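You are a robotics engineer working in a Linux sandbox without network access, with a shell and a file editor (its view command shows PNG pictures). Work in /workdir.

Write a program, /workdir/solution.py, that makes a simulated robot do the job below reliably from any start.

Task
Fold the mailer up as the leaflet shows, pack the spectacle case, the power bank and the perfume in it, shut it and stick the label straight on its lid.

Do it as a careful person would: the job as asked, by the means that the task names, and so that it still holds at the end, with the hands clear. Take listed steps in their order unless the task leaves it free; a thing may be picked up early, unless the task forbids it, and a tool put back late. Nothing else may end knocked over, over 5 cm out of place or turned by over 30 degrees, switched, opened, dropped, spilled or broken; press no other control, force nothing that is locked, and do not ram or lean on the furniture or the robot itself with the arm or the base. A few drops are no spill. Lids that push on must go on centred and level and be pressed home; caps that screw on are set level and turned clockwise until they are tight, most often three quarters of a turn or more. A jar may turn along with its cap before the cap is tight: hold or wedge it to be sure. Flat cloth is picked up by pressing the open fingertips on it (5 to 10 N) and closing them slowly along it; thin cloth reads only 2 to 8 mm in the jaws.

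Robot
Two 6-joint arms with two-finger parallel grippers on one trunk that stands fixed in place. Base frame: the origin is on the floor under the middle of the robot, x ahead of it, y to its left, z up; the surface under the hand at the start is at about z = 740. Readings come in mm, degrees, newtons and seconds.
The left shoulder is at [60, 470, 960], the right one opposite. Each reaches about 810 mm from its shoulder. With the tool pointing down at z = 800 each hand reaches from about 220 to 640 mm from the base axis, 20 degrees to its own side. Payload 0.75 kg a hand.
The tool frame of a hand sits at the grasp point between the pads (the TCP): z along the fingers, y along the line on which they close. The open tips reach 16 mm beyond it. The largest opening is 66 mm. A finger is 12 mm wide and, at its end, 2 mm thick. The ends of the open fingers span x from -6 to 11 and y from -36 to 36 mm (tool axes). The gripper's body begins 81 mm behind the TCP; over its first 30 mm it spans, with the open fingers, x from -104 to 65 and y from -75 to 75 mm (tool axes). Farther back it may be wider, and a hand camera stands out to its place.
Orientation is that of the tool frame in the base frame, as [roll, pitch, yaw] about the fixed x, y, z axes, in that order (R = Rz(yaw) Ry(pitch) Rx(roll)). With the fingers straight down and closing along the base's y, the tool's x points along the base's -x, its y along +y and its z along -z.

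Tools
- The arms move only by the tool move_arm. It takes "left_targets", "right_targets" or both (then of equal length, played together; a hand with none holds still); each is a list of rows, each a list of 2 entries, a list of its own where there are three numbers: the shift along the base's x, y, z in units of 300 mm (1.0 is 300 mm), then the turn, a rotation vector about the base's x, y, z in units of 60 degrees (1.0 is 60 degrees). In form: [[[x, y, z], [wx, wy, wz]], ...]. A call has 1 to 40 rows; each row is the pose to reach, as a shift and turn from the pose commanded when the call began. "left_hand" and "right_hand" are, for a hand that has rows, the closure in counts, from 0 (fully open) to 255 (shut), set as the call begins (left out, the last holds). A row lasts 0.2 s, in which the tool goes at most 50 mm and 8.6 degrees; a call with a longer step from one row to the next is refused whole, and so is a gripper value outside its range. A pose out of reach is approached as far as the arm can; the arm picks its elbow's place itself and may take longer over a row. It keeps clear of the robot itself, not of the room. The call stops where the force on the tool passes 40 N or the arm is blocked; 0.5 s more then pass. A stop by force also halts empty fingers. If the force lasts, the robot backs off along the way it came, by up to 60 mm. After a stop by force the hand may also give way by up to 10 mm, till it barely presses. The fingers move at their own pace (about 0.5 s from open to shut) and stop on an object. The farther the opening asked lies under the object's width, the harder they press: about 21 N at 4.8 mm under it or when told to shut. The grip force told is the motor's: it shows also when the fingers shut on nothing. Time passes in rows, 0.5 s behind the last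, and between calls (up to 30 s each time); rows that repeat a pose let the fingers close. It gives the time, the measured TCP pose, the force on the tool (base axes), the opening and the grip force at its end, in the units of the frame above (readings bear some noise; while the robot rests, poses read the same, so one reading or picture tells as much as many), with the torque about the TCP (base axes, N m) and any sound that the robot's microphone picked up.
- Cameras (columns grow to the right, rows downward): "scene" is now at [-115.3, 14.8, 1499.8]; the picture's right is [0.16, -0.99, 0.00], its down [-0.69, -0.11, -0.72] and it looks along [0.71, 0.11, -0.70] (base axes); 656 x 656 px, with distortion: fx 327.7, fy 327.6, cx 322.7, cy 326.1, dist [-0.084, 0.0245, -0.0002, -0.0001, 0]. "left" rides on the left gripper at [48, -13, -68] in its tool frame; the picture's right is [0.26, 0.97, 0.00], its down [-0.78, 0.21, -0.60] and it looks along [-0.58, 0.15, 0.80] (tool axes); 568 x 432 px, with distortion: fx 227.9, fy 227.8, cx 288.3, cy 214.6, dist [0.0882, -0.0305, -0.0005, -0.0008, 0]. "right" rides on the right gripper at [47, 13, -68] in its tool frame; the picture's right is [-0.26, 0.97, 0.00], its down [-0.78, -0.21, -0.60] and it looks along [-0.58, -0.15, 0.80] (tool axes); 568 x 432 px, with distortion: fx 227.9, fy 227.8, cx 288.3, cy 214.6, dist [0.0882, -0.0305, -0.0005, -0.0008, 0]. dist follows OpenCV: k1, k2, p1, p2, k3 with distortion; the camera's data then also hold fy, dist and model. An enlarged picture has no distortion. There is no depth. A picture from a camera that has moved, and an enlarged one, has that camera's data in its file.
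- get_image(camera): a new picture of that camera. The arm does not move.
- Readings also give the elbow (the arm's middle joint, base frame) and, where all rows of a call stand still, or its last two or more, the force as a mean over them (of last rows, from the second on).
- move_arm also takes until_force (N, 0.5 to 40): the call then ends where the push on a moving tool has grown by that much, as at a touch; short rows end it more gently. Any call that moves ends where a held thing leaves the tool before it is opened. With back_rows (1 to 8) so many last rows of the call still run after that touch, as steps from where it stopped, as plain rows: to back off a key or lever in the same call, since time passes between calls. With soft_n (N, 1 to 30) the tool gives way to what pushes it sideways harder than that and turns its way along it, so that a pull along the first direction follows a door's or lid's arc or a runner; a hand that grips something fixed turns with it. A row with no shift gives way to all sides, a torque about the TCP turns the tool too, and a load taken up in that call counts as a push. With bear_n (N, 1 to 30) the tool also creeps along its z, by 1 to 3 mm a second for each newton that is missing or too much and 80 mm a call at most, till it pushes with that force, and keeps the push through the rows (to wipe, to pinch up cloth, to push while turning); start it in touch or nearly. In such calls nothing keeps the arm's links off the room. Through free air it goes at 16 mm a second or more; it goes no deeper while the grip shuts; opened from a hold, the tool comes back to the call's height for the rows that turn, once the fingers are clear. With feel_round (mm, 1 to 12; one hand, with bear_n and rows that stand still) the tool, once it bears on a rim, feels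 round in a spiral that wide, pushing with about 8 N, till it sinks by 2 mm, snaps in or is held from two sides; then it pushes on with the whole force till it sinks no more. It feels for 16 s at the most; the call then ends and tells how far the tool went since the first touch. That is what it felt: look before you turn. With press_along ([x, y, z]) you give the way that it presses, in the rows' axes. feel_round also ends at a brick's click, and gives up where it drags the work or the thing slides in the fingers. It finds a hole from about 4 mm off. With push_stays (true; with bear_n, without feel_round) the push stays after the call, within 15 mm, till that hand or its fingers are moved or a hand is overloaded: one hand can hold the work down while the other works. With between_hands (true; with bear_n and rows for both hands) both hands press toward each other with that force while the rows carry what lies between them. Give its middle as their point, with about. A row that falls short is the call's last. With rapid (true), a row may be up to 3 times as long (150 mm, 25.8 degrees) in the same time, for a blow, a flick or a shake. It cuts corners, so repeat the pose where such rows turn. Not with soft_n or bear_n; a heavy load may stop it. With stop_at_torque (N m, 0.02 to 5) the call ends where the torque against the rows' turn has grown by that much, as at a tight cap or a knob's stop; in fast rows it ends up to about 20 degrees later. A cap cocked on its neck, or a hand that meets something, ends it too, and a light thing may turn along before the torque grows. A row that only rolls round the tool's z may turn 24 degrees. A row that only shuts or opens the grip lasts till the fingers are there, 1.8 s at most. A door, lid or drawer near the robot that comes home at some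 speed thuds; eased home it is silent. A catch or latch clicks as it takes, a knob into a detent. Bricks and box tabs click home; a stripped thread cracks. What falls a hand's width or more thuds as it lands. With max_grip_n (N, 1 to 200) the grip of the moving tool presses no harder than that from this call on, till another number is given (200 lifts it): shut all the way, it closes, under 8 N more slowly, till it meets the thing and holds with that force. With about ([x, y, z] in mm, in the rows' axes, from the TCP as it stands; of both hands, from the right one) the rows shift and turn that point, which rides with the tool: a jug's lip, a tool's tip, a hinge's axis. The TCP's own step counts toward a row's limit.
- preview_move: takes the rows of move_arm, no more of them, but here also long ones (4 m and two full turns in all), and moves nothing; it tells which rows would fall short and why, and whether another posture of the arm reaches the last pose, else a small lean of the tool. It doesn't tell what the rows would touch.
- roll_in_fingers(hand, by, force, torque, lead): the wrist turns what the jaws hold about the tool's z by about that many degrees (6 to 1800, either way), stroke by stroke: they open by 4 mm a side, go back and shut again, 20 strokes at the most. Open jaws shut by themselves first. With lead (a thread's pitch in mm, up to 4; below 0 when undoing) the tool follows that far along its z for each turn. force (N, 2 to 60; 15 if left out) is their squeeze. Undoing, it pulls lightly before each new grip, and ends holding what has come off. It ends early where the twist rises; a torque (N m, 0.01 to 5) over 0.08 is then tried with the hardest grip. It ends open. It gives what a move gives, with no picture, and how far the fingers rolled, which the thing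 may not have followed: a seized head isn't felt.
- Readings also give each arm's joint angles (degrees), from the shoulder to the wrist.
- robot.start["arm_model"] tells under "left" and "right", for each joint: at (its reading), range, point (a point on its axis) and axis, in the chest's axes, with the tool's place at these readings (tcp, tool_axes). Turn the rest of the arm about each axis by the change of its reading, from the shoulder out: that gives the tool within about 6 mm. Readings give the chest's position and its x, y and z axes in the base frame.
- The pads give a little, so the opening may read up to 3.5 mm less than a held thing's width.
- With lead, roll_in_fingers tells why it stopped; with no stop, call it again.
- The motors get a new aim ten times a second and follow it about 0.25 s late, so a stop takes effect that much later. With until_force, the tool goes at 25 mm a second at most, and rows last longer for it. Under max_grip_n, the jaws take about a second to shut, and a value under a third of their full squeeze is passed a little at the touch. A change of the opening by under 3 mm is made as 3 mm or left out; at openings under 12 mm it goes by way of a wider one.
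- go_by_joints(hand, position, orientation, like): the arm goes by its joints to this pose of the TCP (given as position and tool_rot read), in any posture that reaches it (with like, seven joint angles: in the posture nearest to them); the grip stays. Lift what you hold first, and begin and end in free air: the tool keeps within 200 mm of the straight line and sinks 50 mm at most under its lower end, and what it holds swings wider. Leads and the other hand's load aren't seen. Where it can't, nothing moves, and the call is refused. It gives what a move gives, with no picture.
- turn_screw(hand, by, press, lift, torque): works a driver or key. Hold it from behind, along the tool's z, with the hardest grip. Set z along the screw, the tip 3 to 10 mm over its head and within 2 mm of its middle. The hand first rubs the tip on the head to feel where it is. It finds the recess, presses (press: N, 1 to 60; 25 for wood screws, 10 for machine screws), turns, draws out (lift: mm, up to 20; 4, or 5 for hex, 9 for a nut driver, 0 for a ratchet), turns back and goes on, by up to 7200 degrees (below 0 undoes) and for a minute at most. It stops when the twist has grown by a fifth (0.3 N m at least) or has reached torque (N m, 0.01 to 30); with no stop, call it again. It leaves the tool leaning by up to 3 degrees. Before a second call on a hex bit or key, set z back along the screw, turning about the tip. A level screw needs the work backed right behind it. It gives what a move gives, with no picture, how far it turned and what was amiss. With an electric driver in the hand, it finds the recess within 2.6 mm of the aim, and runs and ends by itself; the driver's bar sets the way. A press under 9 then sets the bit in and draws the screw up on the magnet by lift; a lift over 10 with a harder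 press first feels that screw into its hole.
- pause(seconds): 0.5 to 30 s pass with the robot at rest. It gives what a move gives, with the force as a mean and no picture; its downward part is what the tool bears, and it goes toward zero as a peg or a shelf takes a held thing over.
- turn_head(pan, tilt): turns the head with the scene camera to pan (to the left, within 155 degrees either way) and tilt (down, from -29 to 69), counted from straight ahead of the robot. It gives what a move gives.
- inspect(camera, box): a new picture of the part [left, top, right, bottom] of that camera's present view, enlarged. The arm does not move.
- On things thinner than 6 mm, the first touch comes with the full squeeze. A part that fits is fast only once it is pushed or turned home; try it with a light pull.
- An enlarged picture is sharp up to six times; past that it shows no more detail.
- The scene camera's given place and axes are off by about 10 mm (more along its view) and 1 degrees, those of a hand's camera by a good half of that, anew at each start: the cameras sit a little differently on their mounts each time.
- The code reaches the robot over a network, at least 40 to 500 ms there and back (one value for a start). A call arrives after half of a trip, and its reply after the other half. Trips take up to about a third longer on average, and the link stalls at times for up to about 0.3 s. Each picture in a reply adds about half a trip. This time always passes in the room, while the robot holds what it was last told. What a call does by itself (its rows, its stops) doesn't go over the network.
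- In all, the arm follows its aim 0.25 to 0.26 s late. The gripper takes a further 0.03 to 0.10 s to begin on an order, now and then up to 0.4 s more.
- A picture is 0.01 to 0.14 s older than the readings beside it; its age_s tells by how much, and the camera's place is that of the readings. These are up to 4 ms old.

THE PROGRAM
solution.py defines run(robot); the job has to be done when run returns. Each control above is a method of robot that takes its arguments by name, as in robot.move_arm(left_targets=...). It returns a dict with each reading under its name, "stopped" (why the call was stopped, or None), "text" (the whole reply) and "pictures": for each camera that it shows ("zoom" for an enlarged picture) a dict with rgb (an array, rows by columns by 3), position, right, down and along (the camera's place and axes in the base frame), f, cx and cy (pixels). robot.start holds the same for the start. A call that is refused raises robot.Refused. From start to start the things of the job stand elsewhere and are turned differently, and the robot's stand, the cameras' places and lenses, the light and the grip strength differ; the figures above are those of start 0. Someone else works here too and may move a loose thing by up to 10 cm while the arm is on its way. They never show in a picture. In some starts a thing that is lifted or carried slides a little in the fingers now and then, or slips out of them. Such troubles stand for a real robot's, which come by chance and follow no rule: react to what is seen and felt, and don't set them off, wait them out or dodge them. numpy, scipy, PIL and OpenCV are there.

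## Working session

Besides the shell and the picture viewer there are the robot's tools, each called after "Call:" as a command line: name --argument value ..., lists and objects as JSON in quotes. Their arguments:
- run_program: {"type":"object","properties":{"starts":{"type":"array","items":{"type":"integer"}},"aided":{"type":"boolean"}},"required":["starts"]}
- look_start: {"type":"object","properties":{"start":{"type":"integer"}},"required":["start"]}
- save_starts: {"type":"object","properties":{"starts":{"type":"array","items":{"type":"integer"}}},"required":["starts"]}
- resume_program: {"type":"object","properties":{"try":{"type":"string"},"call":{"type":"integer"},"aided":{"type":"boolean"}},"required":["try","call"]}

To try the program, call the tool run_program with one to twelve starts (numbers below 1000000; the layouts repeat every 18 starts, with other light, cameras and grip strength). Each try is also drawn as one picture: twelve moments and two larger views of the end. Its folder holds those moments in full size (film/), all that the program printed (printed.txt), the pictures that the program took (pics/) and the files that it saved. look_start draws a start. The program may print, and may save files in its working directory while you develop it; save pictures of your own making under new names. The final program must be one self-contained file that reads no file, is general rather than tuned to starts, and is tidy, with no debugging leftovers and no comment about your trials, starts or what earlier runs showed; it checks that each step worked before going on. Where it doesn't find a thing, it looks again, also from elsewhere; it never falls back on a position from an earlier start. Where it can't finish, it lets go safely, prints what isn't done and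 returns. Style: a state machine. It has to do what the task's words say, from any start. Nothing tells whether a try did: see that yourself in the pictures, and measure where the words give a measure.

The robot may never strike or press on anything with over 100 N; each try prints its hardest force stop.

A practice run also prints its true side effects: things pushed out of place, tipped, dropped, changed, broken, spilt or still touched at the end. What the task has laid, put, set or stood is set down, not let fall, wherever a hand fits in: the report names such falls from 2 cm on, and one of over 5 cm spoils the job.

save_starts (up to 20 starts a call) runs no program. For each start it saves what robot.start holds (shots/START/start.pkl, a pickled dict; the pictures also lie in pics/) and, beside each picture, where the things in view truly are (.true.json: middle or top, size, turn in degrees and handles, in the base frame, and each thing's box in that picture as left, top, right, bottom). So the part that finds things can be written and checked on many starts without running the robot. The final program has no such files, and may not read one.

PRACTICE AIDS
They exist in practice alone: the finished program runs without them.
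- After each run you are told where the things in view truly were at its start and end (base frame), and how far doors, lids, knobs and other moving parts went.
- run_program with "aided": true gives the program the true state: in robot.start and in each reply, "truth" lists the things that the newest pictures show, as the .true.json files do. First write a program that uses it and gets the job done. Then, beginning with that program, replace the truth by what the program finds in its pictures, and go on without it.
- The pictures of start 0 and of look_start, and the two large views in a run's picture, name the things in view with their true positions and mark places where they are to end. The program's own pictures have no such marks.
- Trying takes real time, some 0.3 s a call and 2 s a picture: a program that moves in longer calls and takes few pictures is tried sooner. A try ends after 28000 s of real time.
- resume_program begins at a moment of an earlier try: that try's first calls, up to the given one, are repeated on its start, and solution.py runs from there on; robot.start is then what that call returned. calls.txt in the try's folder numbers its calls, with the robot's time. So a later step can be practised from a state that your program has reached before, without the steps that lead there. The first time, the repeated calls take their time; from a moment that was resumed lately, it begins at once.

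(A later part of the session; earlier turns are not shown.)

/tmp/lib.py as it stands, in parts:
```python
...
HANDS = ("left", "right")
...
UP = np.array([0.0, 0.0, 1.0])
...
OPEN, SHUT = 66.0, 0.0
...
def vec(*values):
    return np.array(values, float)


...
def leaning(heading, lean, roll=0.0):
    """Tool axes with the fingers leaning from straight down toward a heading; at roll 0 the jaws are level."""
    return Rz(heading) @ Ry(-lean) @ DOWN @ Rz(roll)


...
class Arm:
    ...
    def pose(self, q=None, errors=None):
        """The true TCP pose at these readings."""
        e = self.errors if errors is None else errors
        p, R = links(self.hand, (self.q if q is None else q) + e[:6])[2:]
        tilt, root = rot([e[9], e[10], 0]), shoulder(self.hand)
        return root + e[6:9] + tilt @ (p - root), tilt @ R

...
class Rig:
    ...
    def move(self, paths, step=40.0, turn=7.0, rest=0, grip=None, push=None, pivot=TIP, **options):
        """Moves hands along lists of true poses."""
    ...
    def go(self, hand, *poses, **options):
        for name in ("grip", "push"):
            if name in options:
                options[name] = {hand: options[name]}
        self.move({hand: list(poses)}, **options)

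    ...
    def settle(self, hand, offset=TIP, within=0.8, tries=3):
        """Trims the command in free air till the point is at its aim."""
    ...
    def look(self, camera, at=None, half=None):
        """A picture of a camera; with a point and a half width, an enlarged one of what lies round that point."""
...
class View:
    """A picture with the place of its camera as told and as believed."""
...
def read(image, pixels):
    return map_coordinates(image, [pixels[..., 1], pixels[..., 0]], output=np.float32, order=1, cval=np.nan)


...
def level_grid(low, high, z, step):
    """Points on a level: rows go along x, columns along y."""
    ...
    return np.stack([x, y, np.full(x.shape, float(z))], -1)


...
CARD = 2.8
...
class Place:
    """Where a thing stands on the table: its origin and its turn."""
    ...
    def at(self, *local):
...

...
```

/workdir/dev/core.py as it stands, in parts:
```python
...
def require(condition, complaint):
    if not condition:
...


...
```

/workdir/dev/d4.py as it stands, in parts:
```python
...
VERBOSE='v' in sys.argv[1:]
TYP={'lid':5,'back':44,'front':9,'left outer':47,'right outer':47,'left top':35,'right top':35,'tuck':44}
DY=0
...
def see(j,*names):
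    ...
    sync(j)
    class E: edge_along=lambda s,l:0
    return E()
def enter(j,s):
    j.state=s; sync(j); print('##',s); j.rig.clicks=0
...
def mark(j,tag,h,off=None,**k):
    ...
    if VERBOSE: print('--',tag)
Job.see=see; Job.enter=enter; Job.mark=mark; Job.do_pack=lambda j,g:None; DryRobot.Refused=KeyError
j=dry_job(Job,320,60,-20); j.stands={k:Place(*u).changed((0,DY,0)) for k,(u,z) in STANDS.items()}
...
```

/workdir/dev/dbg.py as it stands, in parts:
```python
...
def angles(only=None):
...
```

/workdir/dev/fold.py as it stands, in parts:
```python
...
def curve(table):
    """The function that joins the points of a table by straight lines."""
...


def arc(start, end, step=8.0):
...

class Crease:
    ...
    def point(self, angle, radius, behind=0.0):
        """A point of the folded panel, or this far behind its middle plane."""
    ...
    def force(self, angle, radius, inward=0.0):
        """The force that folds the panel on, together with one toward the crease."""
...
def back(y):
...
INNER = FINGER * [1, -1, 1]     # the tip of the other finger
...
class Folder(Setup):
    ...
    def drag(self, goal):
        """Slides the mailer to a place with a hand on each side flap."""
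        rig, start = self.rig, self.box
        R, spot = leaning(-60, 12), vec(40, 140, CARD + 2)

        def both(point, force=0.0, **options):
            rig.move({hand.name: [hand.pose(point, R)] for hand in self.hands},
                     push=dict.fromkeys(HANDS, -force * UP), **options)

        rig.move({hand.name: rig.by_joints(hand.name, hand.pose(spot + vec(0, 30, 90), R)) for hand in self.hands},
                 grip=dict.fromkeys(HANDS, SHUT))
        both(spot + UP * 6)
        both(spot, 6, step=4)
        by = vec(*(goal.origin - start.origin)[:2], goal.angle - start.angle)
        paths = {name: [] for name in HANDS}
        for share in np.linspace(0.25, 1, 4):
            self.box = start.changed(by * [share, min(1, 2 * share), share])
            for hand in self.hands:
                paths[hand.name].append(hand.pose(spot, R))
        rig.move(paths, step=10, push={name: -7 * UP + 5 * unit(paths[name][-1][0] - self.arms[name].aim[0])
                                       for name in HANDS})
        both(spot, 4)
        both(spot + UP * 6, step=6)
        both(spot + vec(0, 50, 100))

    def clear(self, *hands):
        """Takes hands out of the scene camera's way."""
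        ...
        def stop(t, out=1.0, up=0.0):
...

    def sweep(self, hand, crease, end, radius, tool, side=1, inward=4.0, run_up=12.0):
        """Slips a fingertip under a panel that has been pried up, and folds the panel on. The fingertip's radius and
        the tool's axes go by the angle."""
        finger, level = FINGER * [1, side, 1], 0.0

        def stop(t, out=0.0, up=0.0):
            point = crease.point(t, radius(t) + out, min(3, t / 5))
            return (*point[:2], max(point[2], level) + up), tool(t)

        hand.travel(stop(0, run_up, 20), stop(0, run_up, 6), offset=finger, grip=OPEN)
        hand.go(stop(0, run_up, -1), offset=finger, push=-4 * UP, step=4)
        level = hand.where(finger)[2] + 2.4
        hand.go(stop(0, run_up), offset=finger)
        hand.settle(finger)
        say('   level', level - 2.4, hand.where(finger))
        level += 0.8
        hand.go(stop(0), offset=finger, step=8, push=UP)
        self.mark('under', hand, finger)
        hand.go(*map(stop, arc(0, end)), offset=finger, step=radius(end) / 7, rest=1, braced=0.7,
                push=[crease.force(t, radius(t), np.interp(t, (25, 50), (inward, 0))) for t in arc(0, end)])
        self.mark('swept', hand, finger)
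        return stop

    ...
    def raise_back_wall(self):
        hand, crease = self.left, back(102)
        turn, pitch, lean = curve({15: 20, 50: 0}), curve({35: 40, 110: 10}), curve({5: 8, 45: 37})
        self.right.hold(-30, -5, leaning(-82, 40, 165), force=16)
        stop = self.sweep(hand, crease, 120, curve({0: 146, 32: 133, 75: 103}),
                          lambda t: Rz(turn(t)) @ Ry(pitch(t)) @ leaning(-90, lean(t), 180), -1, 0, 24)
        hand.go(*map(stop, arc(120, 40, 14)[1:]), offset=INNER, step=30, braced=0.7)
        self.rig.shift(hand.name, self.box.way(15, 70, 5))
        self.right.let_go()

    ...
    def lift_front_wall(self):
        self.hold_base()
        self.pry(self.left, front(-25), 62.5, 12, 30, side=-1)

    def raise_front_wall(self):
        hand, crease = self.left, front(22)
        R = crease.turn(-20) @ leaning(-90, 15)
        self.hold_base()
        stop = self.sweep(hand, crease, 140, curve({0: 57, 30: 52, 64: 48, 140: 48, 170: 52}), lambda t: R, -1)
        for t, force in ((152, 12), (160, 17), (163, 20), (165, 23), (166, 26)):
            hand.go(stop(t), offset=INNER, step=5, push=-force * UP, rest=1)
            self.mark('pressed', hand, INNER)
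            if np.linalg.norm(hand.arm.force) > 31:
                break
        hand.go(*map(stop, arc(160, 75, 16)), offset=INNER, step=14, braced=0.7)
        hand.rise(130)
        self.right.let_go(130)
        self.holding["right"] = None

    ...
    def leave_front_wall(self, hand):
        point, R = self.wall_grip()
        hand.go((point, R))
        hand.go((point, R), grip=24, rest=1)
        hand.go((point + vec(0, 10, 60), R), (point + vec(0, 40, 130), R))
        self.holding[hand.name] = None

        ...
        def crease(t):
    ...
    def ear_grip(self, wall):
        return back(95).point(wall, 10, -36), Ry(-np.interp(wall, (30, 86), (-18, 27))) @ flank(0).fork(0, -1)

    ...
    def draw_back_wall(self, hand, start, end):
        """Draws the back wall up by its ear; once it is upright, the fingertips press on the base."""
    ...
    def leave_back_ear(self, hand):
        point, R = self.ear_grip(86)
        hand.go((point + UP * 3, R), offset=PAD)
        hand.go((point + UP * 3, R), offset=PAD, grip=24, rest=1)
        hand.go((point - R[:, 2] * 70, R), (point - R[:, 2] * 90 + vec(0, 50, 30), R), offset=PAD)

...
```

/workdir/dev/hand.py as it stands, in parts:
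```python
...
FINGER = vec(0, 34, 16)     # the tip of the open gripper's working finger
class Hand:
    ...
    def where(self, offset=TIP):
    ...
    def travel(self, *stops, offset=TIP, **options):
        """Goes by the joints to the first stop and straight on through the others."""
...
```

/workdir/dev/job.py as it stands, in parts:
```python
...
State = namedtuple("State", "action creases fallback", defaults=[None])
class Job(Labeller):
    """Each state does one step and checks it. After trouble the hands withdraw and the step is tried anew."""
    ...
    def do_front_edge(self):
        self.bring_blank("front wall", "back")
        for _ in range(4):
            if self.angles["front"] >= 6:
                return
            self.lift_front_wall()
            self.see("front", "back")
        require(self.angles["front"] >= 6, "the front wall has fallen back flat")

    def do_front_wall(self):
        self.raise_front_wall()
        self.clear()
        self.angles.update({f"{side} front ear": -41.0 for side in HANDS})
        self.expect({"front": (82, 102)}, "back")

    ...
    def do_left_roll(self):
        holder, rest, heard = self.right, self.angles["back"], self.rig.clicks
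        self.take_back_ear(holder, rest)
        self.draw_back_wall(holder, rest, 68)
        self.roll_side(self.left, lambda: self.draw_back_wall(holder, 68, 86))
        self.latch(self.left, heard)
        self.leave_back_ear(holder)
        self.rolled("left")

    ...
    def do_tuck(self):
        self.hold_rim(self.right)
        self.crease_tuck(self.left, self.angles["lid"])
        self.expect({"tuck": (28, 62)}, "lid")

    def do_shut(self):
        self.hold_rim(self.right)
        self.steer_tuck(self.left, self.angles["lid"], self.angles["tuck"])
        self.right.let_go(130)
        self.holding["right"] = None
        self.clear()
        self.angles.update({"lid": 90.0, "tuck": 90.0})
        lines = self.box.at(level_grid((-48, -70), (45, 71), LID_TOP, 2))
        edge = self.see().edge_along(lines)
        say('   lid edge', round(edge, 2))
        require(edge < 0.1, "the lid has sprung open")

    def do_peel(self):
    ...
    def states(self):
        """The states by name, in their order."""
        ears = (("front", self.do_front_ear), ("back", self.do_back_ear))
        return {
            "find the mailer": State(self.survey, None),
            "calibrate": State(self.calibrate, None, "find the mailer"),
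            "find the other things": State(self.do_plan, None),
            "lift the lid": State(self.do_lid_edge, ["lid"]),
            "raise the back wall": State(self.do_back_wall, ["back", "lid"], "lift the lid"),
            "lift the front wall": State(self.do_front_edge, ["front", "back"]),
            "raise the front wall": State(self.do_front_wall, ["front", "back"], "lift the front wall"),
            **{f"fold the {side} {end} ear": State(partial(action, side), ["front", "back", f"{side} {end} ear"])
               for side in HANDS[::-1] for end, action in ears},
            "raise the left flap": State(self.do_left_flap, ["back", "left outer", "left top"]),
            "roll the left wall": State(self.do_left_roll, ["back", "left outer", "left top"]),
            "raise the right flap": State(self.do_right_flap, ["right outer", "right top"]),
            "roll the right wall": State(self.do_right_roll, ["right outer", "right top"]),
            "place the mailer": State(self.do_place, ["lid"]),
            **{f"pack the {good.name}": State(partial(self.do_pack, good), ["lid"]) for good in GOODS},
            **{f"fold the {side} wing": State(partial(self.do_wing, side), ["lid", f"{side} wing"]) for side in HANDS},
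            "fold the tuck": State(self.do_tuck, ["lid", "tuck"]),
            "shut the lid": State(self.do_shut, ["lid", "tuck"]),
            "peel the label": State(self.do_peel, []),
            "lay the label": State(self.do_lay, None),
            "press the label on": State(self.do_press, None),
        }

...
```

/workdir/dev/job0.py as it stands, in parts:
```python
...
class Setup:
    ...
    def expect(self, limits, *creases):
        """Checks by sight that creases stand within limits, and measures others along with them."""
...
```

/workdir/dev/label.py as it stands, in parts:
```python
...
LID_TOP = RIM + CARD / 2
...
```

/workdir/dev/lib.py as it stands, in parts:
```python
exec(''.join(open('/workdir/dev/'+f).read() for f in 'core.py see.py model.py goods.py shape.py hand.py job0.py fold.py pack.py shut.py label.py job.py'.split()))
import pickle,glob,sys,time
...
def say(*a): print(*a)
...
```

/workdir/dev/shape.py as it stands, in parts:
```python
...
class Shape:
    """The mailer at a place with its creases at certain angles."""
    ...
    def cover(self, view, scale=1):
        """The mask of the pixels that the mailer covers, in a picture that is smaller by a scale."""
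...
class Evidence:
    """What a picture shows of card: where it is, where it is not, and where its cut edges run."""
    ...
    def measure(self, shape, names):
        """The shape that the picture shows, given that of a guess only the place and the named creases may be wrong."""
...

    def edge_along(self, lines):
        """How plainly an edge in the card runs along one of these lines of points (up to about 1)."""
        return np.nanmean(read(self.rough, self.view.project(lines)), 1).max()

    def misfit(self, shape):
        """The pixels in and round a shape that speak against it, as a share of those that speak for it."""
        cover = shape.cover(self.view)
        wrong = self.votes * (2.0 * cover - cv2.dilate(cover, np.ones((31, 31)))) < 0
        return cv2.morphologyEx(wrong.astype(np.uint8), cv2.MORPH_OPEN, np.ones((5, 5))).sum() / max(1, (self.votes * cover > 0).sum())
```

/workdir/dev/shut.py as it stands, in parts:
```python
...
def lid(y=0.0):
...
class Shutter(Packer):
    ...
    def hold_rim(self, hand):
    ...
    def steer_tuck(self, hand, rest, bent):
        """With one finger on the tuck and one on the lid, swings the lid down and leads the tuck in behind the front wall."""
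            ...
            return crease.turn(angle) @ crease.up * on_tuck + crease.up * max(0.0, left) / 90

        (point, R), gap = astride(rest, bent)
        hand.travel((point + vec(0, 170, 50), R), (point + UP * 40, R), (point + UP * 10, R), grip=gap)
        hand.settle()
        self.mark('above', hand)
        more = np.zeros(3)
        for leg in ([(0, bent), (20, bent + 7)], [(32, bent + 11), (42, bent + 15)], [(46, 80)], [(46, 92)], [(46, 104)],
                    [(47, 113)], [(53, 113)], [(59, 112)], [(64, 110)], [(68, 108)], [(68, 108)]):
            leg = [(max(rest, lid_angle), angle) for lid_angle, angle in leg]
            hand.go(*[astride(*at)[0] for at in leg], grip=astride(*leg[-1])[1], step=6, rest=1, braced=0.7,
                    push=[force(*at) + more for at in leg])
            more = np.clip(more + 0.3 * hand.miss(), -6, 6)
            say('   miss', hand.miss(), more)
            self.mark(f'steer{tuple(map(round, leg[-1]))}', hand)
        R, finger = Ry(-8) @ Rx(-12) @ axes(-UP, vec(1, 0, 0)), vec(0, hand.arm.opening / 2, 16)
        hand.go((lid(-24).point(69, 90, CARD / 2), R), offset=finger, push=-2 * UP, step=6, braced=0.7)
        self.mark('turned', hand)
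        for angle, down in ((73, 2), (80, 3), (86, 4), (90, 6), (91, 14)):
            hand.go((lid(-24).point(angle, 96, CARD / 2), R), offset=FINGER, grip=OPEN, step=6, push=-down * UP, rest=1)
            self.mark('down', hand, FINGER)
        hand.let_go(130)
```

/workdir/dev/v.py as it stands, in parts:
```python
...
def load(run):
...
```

View /workdir/pics/v.png

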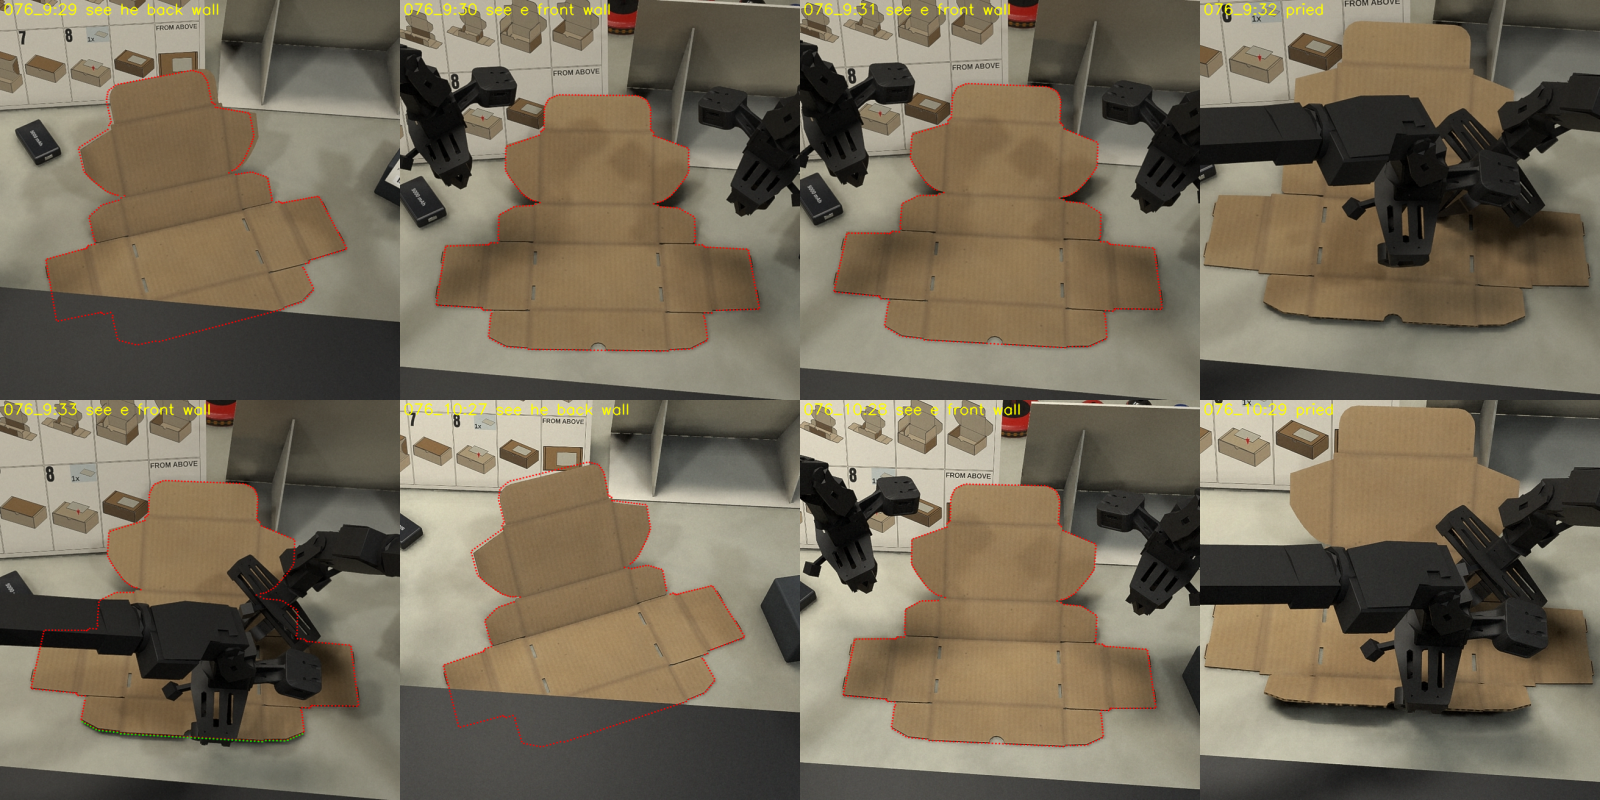

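```bash
cd /workdir/dev && cat dry.py; python3 d4.py | awk '/## raise the back wall/{p=1} /## fold the right front ear/{p=0} p'
```

```text
# dry-run checker: exec after the solution's code
import sys
np.set_printoptions(precision=0,suppress=True,linewidth=200)
def say(*a): print(*a)
def hand_boxes(g):
    B=[]
    for s in (1,-1):
        for z0 in (16,10,2,-8,-20,-34,-50):
            z1={16:10,10:2,2:-8,-8:-20,-20:-34,-34:-50,-50:-70}[z0]; d=min(66,16-(z0+z1)/2)
            y=sorted([s*(g/2+d*0.12),s*(g/2+2+d*0.39)]); B.append(('finger' if z0<10 else 'tip',(-5-d*0.39,y[0],z1),(5+d*0.39,y[1],z0)))
    return B+[('rail',(-35,-78,-105),(35,78,-70)),('block',(-104,-25,-135),(-35,25,-85)),('cam',(35,-25,-85),(65,25,-60)),('wrist',(-38,-38,-215),(38,38,-105))]
def cloud(pose,g,skip=('tip',)):
    P=[]
    for n,lo,hi in hand_boxes(g):
        if n in skip: continue
        k=2 if n=='finger' else 4
        P.append(np.stack(np.meshgrid(*[np.linspace(a,b,k) for a,b in zip(lo,hi)]),-1).reshape(-1,3))
    return pose[0]+np.vstack(P)@pose[1].T
def dist(P,pose,g,skip=()):
    L=(P-pose[0])@pose[1]; best=(1e9,'')
    for n,lo,hi in hand_boxes(g):
        if n in skip: continue
        d=np.maximum(np.array(lo)-L,L-np.array(hi)); d=np.linalg.norm(np.maximum(d,0),axis=1)+np.minimum(d.max(1),0)
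        if d.min()<best[0]: best=(d.min(),n)
    return best
def panel_points(name):
    poly=np.array(PANELS[name][3],np.float32); lo,hi=poly.min(0),poly.max(0)
    G=np.stack(np.meshgrid(*[np.linspace(a,b,int((b-a)/6)+2) for a,b in zip(lo,hi)]),-1).reshape(-1,2)
    G=np.array([p for p in G if cv2.pointPolygonTest(poly,(float(p[0]),float(p[1])),True)>=-0.1]+list(poly))
    return np.c_[G,np.full(len(G),1.4)]
PP={n:panel_points(n) for n in PANELS}
STATE={'left':{},'right':{}}; DRY=[None]; FRAMES=[]
def state(side=None,**k):
    for h in ([side] if side else HANDS): STATE[h].update({n.replace('_',' '):v for n,v in k.items()})
class DryRobot:
    start=None
    def move_arm(s,**k): s.rows+=len(k.get('left_targets') or k.get('right_targets')); s.calls+=1; return dict(stopped=None,text='')
    def pause(s,**k): return dict(stopped=None,text='')
    rows=0; calls=0
def dry_take(rig,reply):
    return reply
Rig.take=dry_take
_move=Rig.move; _rows=Rig.rows_for
def dry_rows(rig,paths,*a):
    rows=_rows(rig,paths,*a); rig.last_rows=rows; return rows
Rig.rows_for=dry_rows
def dry_move(rig,paths,**k):
    _move(rig,paths,**k); j=DRY[0]; rows=rig.last_rows
    for h in HANDS: rig.arms[h].q=rig.arms[h].aim_q; rig.arms[h].gap=rig.arms[h].opening; rig.arms[h].force=np.zeros(3)
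    f=sys._getframe(1)
    while f.f_code.co_name in('go','shift','grip','both','travel','rise','settle'): f=f.f_back
    for h in paths:
        g=rig.arms[h].opening; Q=np.array([r[h].q for r in rows]); o=OTHER[h]; out={}
        def rec(n,v,w=''):
            if v<out.get(n,(1e9,))[0]: out[n]=(v,w)
        for r in rows[::2]+rows[-1:]:
            P=cloud(r[h].aim,g); Bd=cloud(r[h].aim,g,('tip','finger'))
            rec('table',Bd[:,2].min()-740); rec('platform',np.maximum(P[:,0]-185,P[:,2]-836).min())
            rec('other',dist(P,r[o].aim if o in r else rig.arms[o].aim,rig.arms[o].opening)[0])
            for zz in (770,820):
                B=j.box.local(P[P[:,2]<zz]); key=(getattr(j,'state',''),h,zz)
                if len(B) and 'carry' not in f.f_code.co_name and 'drag' not in f.f_code.co_name: k=np.abs(B[:,1]).argmax(); FOOT[key]=max(FOOT.get(key,(0,0)),(round(abs(B[k,1])),round(B[k,0])))
            rec('far',640-P[:,0].max())
            rec('feeder',np.maximum(P[:,1]+215,P[:,2]-820).min())
            rec('items',np.maximum(250-P[:,1],P[:,2]-768).min())
            for side in HANDS:
                for n in PANELS:
                    if n in('base','top'): continue
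                    W=j.box.at(folded(n,STATE[side],PP[n])*MIRROR[side])
                    if W[:,2].max()<746 or np.linalg.norm(W-r[h].aim[0],axis=1).min()>200: continue
                    d,w=dist(W,r[h].aim,g,('tip',)); rec(side[0]+'.'+n,d+(6 if w=='finger' else 0),w)
        warn=' '.join(f"{n}{'/'+w if w else ''}={v-(6 if w=='finger' else 0):.0f}" for n,(v,w) in out.items() if v<(20 if n=='other' else FINGER_OK if w=='finger' else 5))
        room=min((Q-JOINT_RANGE[:,0]).min(),(JOINT_RANGE[:,1]-Q).min())
        if room<12: warn+=f' ROOM={room:.0f}'
        if np.abs(Q[:,4]).min()<13: warn+=f' Q5={np.abs(Q[:,4]).min():.0f}'
        if Q[-1,4]<0: warn+=' FLIPPED'
        if Q[:,2].min()<28: warn+=f' STRETCH={Q[:,2].min():.0f}'
        key=(h,tuple(re.sub(r'=.*','',w) for w in warn.split())); same=LAST.get(h)==key; LAST[h]=key
        if (warn and not same) or (VERBOSE and h==list(paths)[0]): print(f"{f.f_code.co_name}:{f.f_lineno} {h[0]} n={len(rows)}",j.box.local(rig.arms[h].point()),Q[-1],warn)
Rig.move=dry_move
FOOT={}; VERBOSE=False; LAST={}; FINGER_OK=0
def dry_job(cls,x,y,a=0):
    j=DRY[0]=cls(DryRobot()); j.box=Place(x,y,a)
    for h,arm in j.arms.items():
        arm.aim=(vec(270,440*SIDE[h],1040),DOWN); arm.q=arm.aim_q=arm.readings_for(*arm.aim); arm.commanded=arm.aim; arm.sag*=0
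    return j
## raise the back wall
   level 0.39999999999997726 [229. 102.   3.]
## lift the front wall
drag:1182 r n=16 [  40. -140.    5.] [ 39.  41.  89.   6.  39. -23.] feeder=2
hold:979 r n=18 [ 40. -50.  11.] [38. 49. 76. 39. 43. 53.] r.wing/block=0
   pry 0.5/7.0 0.5/0.0 0.5/0.0 0.5/0.0 2.5/0.0 5.5/0.0 10.5/-0.0 14.5/-0.0 18.5/0.0 22.5/0.0 26.5/0.0 30.5/-0.0
## raise the front wall
   level 0.39999999999997726 [-128.   22.    3.]
```

```bash
cd /workdir/dev && cp fold.py old/fold_076.py; cp shut.py old/shut_076.py; cp job.py old/job_076.py; python3 - <<'E'
def sub(f,*pairs):
    s=open(f).read()
    for a,b in pairs:
        assert s.count(a)==1,(f,a,s.count(a)); s=s.replace(a,b)
    open(f,'w').write(s)
sub('fold.py',
("R, spot = leaning(-60, 12), vec(40, 140, CARD + 2)","R, spot = leaning(-60, 12), vec(40 if self.angles[\"back\"] < 10 else 24, 140, CARD + 2)"),
('''        both(spot, 4)
        both(spot + UP * 6, step=6)
        both(spot + vec(0, 50, 100))
''','''        both(spot, 4)
        say('   dragged', *[hand.where() for hand in self.hands])
        rig.move({hand.name: [hand.pose(hand.where() + vec(-4, 0, 10), R)] for hand in self.hands}, step=6)
        both(spot + vec(-5, 50, 100))
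'''),
('''        hand.travel(stop(0, run_up, 20), stop(0, run_up, 6), offset=finger, grip=OPEN)
        hand.go(stop(0, run_up, -1), offset=finger, push=-4 * UP, step=4)
        level = hand.where(finger)[2] + 2.4
        hand.go(stop(0, run_up), offset=finger)
        hand.settle(finger)
        say('   level', level - 2.4, hand.where(finger))
        level += 0.8
        hand.go(stop(0), offset=finger, step=8, push=UP)
        self.mark('under', hand, finger)
        hand.go(*map(stop, arc(0, end)), offset=finger, step=radius(end) / 7, rest=1, braced=0.7,
                push=[crease.force(t, radius(t), np.interp(t, (25, 50), (inward, 0))) for t in arc(0, end)])
''','''        if start:
            hand.travel(stop(start, 0, 70), stop(start), offset=finger, grip=OPEN)
        else:
            hand.travel(stop(0, run_up, 20), stop(0, run_up, 6), offset=finger, grip=OPEN)
            hand.go(stop(0, run_up, -1), offset=finger, push=-4 * UP, step=4)
            level = hand.where(finger)[2] + 2.4
            hand.go(stop(0, run_up), offset=finger)
            hand.settle(finger)
            say('   level', level - 2.4, hand.where(finger))
            level += 0.8
            hand.go(stop(0), offset=finger, step=8, push=UP)
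        self.mark('under', hand, finger)
        hand.go(*map(stop, arc(start, end)), offset=finger, step=radius(end) / 7, rest=1, braced=0.7,
                push=[crease.force(t, radius(t), np.interp(t, (25, 50), (inward, 0))) for t in arc(start, end)])
'''),
("def sweep(self, hand, crease, end, radius, tool, side=1, inward=4.0, run_up=12.0):","def sweep(self, hand, crease, start, end, radius, tool, inward, run_up):"),
('''        """Slips a fingertip under a panel that has been pried up, and folds the panel on. The fingertip's radius and
        the tool's axes go by the angle."""
        finger, level = FINGER * [1, side, 1], 0.0
''','''        """Slips a fingertip under a panel that has been pried up, or behind one that stands beyond the starting angle,
        and folds the panel on. The fingertip's radius and the tool's axes go by the angle."""
        finger, level = INNER, 0.0
'''),
("self.sweep(hand, crease, 120, curve(","self.sweep(hand, crease, 0, 120, curve("),
("leaning(-90, lean(t), 180), -1, 0, 24)","leaning(-90, lean(t), 180), 0, 24)"),
("        stop = self.sweep(hand, crease, 140, curve({0: 57, 30: 52, 64: 48, 140: 48, 170: 52}), lambda t: R, -1)\n",
 "        stop = self.sweep(hand, crease, 25 if self.angles[\"front\"] > 50 else 0, 140,\n                          curve({0: 57, 30: 52, 64: 48, 140: 48, 170: 52}), lambda t: R, 4, 12)\n"),
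("62.5, 12, 30, side=-1)","62.5, 12, 35, side=-1)"),
("        hand.go((point, R), grip=24, rest=1)\n        hand.go((point + vec(0, 10, 60), R)","        hand.go((point, R), grip=48, rest=2)\n        hand.go((point + vec(0, 10, 60), R)"),
("back(95).point(wall, 10, -36)","back(95).point(wall, 12, -36)"),
("point, R = self.ear_grip(86)","point, R = self.ear_grip(88)"),
)
sub('job.py',
('''            if self.angles["front"] >= 6:
                return''','''            if self.angles["front"] >= 9:
                return'''),
('''self.expect({"front": (82, 102)}, "back")''','''self.expect({"front": (77, 104)}, "back", "left front ear", "right front ear")'''),
("self.draw_back_wall(holder, 68, 86)","self.draw_back_wall(holder, 68, 88)"),
('''        self.angles.update({"lid": 90.0, "tuck": 90.0})
        lines = self.box.at(level_grid((-48, -70), (45, 71), LID_TOP, 2))
        edge = self.see().edge_along(lines)
        say('   lid edge', round(edge, 2))
        require(edge < 0.1, "the lid has sprung open")
''','''        self.check_shut()
'''),
('''"shut the lid": State(self.do_shut, ["lid", "tuck"]),''','''"shut the lid": State(self.do_shut, []),'''),
('''        self.hold_rim(self.right)
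        self.steer_tuck(''','''        self.hold_rim(self.right)
        self.steer_tuck('''),
)
sub('shut.py',
("[(64, 110)], [(68, 108)], [(68, 108)]):","[(64, 110)], [(68, 107)], [(71, 104)], [(73, 101)]):"),
("hand.go((lid(-24).point(69, 90, CARD / 2), R), offset=finger, push=-2 * UP, step=6, braced=0.7)","hand.go((lid(-24).point(75, 90, CARD / 2), R), offset=finger, push=-4 * UP, step=6, braced=0.7)"),
("((73, 2), (80, 3), (86, 4), (90, 6), (91, 14))","((78, 3), (85, 4), (90, 6), (91, 12))"),
)
s=open('shut.py').read().rstrip('\n')+'''

    def check_shut(self):
        """Looks along the lid from the side: from above, a lid that has sprung open has the outline of a shut one."""
        self.left.travel(((0, 240, 135), leaning(-90, 50)), grip=OPEN)
        view, shut = self.rig.look("left"), {**self.angles, "lid": 90.0, "tuck": 90.0}
        card = Evidence(view).votes > 0
        above = cv2.dilate(Shape(self.box, shut).cover(view), np.ones((9, 9))) == 0
        shares = {angle: card[above & (Shape(self.box, {**shut, "lid": angle}).cover(view) > 0)].mean() for angle in (55, 65, 75)}
        say('   lid shares', shares)
        self.clear(self.left)
        self.angles = shut if max(shares.values()) < 0.6 else {**shut, "lid": 50.0, "tuck": 44.0}
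        require(self.angles is shut, "the lid has sprung open")
        self.see()
'''
open('shut.py','w').write(s)
s=open('shape.py').read(); a=s.index('    def edge_along'); b=s.index('    def misfit'); open('shape.py','w').write(s[:a]+s[b:])
s=open('d4.py').read()
s=s.replace("    class E: edge_along=lambda s,l:0\n    return E()\n","").replace("Job.see=see;","Job.see=see; Job.check_shut=lambda j:(j.left.travel(((0, 240, 135), leaning(-90, 50)), grip=OPEN),j.clear(j.left));")
s=s.replace("'front':9","'front':13")
open('d4.py','w').write(s)
E
python3 d4.py | grep -v "miss\|level\|pry " | awk '/## roll the left/{p=1} /## fold the tuck/{p=0} !p'
cat > t40.py <<'E'
exec(open('lib.py').read())
for d in sorted(glob.glob('../runs/07[126]_start*')):
    L=load(d[8:])
    for i,l in enumerate(L):
        if 'shape' in l and list(l['names'])==['back','front']:
            v=View(l['pic']); a=dict(l['shape'][1],front=90.0,**{f'{s} front ear':-41.0 for s in HANDS}); e=Evidence(v)
            sh=e.measure(Shape(Place(*l['box']),a),('back','left front ear','right front ear','front'))
            print(d[8:],i,'old',round(l['shape'][1]['front']),'new',[round(sh.angles[n]) for n in('front','left front ear','right front ear','back')],'true',[round(l['truth']['mailer '+n]['now']) if 'mailer '+n in l['truth'] else None for n in('front wall','left front ear')],round(e.misfit(sh),3))
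E
python3 t40.py
```

```text
## lift the lid
drag:1178 r n=14 [  40. -140.    5.] [ 43.  38.  94.  12.  38. -46.] feeder=-6
   dragged [ 40. 140.   5.] [ 40. 140.   5.]
## raise the back wall
## lift the front wall
drag:1178 r n=16 [  24. -140.    5.] [ 41.  39.  92.   6.  37. -22.] feeder=2
   dragged [ 24. 140.   5.] [ 24. 140.   5.]
hold:975 r n=18 [ 40. -50.  11.] [38. 49. 76. 39. 43. 53.] r.wing/block=0
pry:1221 l n=1 [-78. -25.  39.] [ 63.  49.  65.  -8.  63. -25.] other=20
pry:1221 r n=1 [ 40. -50.   4.] [38. 50. 76. 39. 42. 52.] other=18 r.wing/block=3
## raise the front wall
sweep:1254 r n=24 [ 40. -50.   4.] [38. 50. 76. 39. 42. 52.] r.wing/block=3
## fold the right front ear
fold_front_ear:1336 r n=14 [-69. -67.  30.] [ 50.  34. 101.  30.  30. -63.] feeder=2
## fold the right back ear
fold_back_ear:1354 r n=21 [  77. -130.   27.] [35. 39. 92. 21. 27. 18.] feeder=-11
## fold the left front ear
## fold the left back ear
## raise the left flap
raise_side:1377 l n=7 [-10. 212.  23.] [ 20.  38.  98.  46.  51. -28.] items=-6
raise_side:1386 l n=24 [-13.  30.  85.] [44. 34. 91. 44. 40. -5.] other=18
raise_side:1386 r n=24 [-59. -43.  23.] [ 56.  34. 101.  19.  22. 146.] other=18
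## fold the tuck
## shut the lid
steer_tuck:1707 r n=11 [ -5. -95.  66.] [ 41.  30. 104.  53.  33.  89.] r.lid/cam=1 r.wing/cam=1
## peel the label
rows 1728 calls 264
072_start0 29 old 93 new [92, -42, -41, 37] true [93, -42] 0.002
072_start16 36 old 93 new [93, -42, -38, 38] true [93, -40] 0.002
072_start3 37 old 92 new [92, -40, -41, 39] true [92, -42] 0.01
072_start5 32 old 92 new [93, -42, -40, 40] true [93, -42] 0.009
072_start7 37 old 92 new [92, -40, -41, 41] true [92, -42] 0.007
076_start10 32 old 92 new [92, -43, -39, 39] true [92, -41] 0.008
076_start2 36 old 90 new [90, -36, -41, 36] true [90, -39] 0.008
076_start4 38 old 55 new [82, -16, -15, 43] true [82, -16] 0.012
076_start4 43 old 27 new [24, -3, -5, 39] true [26, -7] 0.011
076_start9 35 old 92 new [91, -40, -39, 26] true [92, -40] 0.008
```

```bash
cd /workdir/dev && cp cfg0.py cfg.py && cat cfg.py && ./b.sh && python3 d4.py | tail -5 && wc -l core.py see.py model.py goods.py shape.py hand.py job0.py fold.py pack.py shut.py label.py job.py
```

```text
STOP_AT=None; TRIES=2
SKIP={'led','lid','pressed','lean9','lean12','lean0','lean-9','behind','held','turned','above','under','r97','r80','r112','r84','gripped','down','roll','drawn','pinched'}
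   miss [-0. -0.  0.] [-0. -0.  0.]
   miss [-0.  0. -0.] [-0. -0.  0.]
   miss [-0. -0.  0.] [-0. -0.  0.]
## peel the label
rows 1728 calls 264
   392 core.py
   238 see.py
    31 model.py
    98 goods.py
   165 shape.py
    57 hand.py
   110 job0.py
   375 fold.py
   152 pack.py
   113 shut.py
   211 label.py
   258 job.py
  2200 total
```

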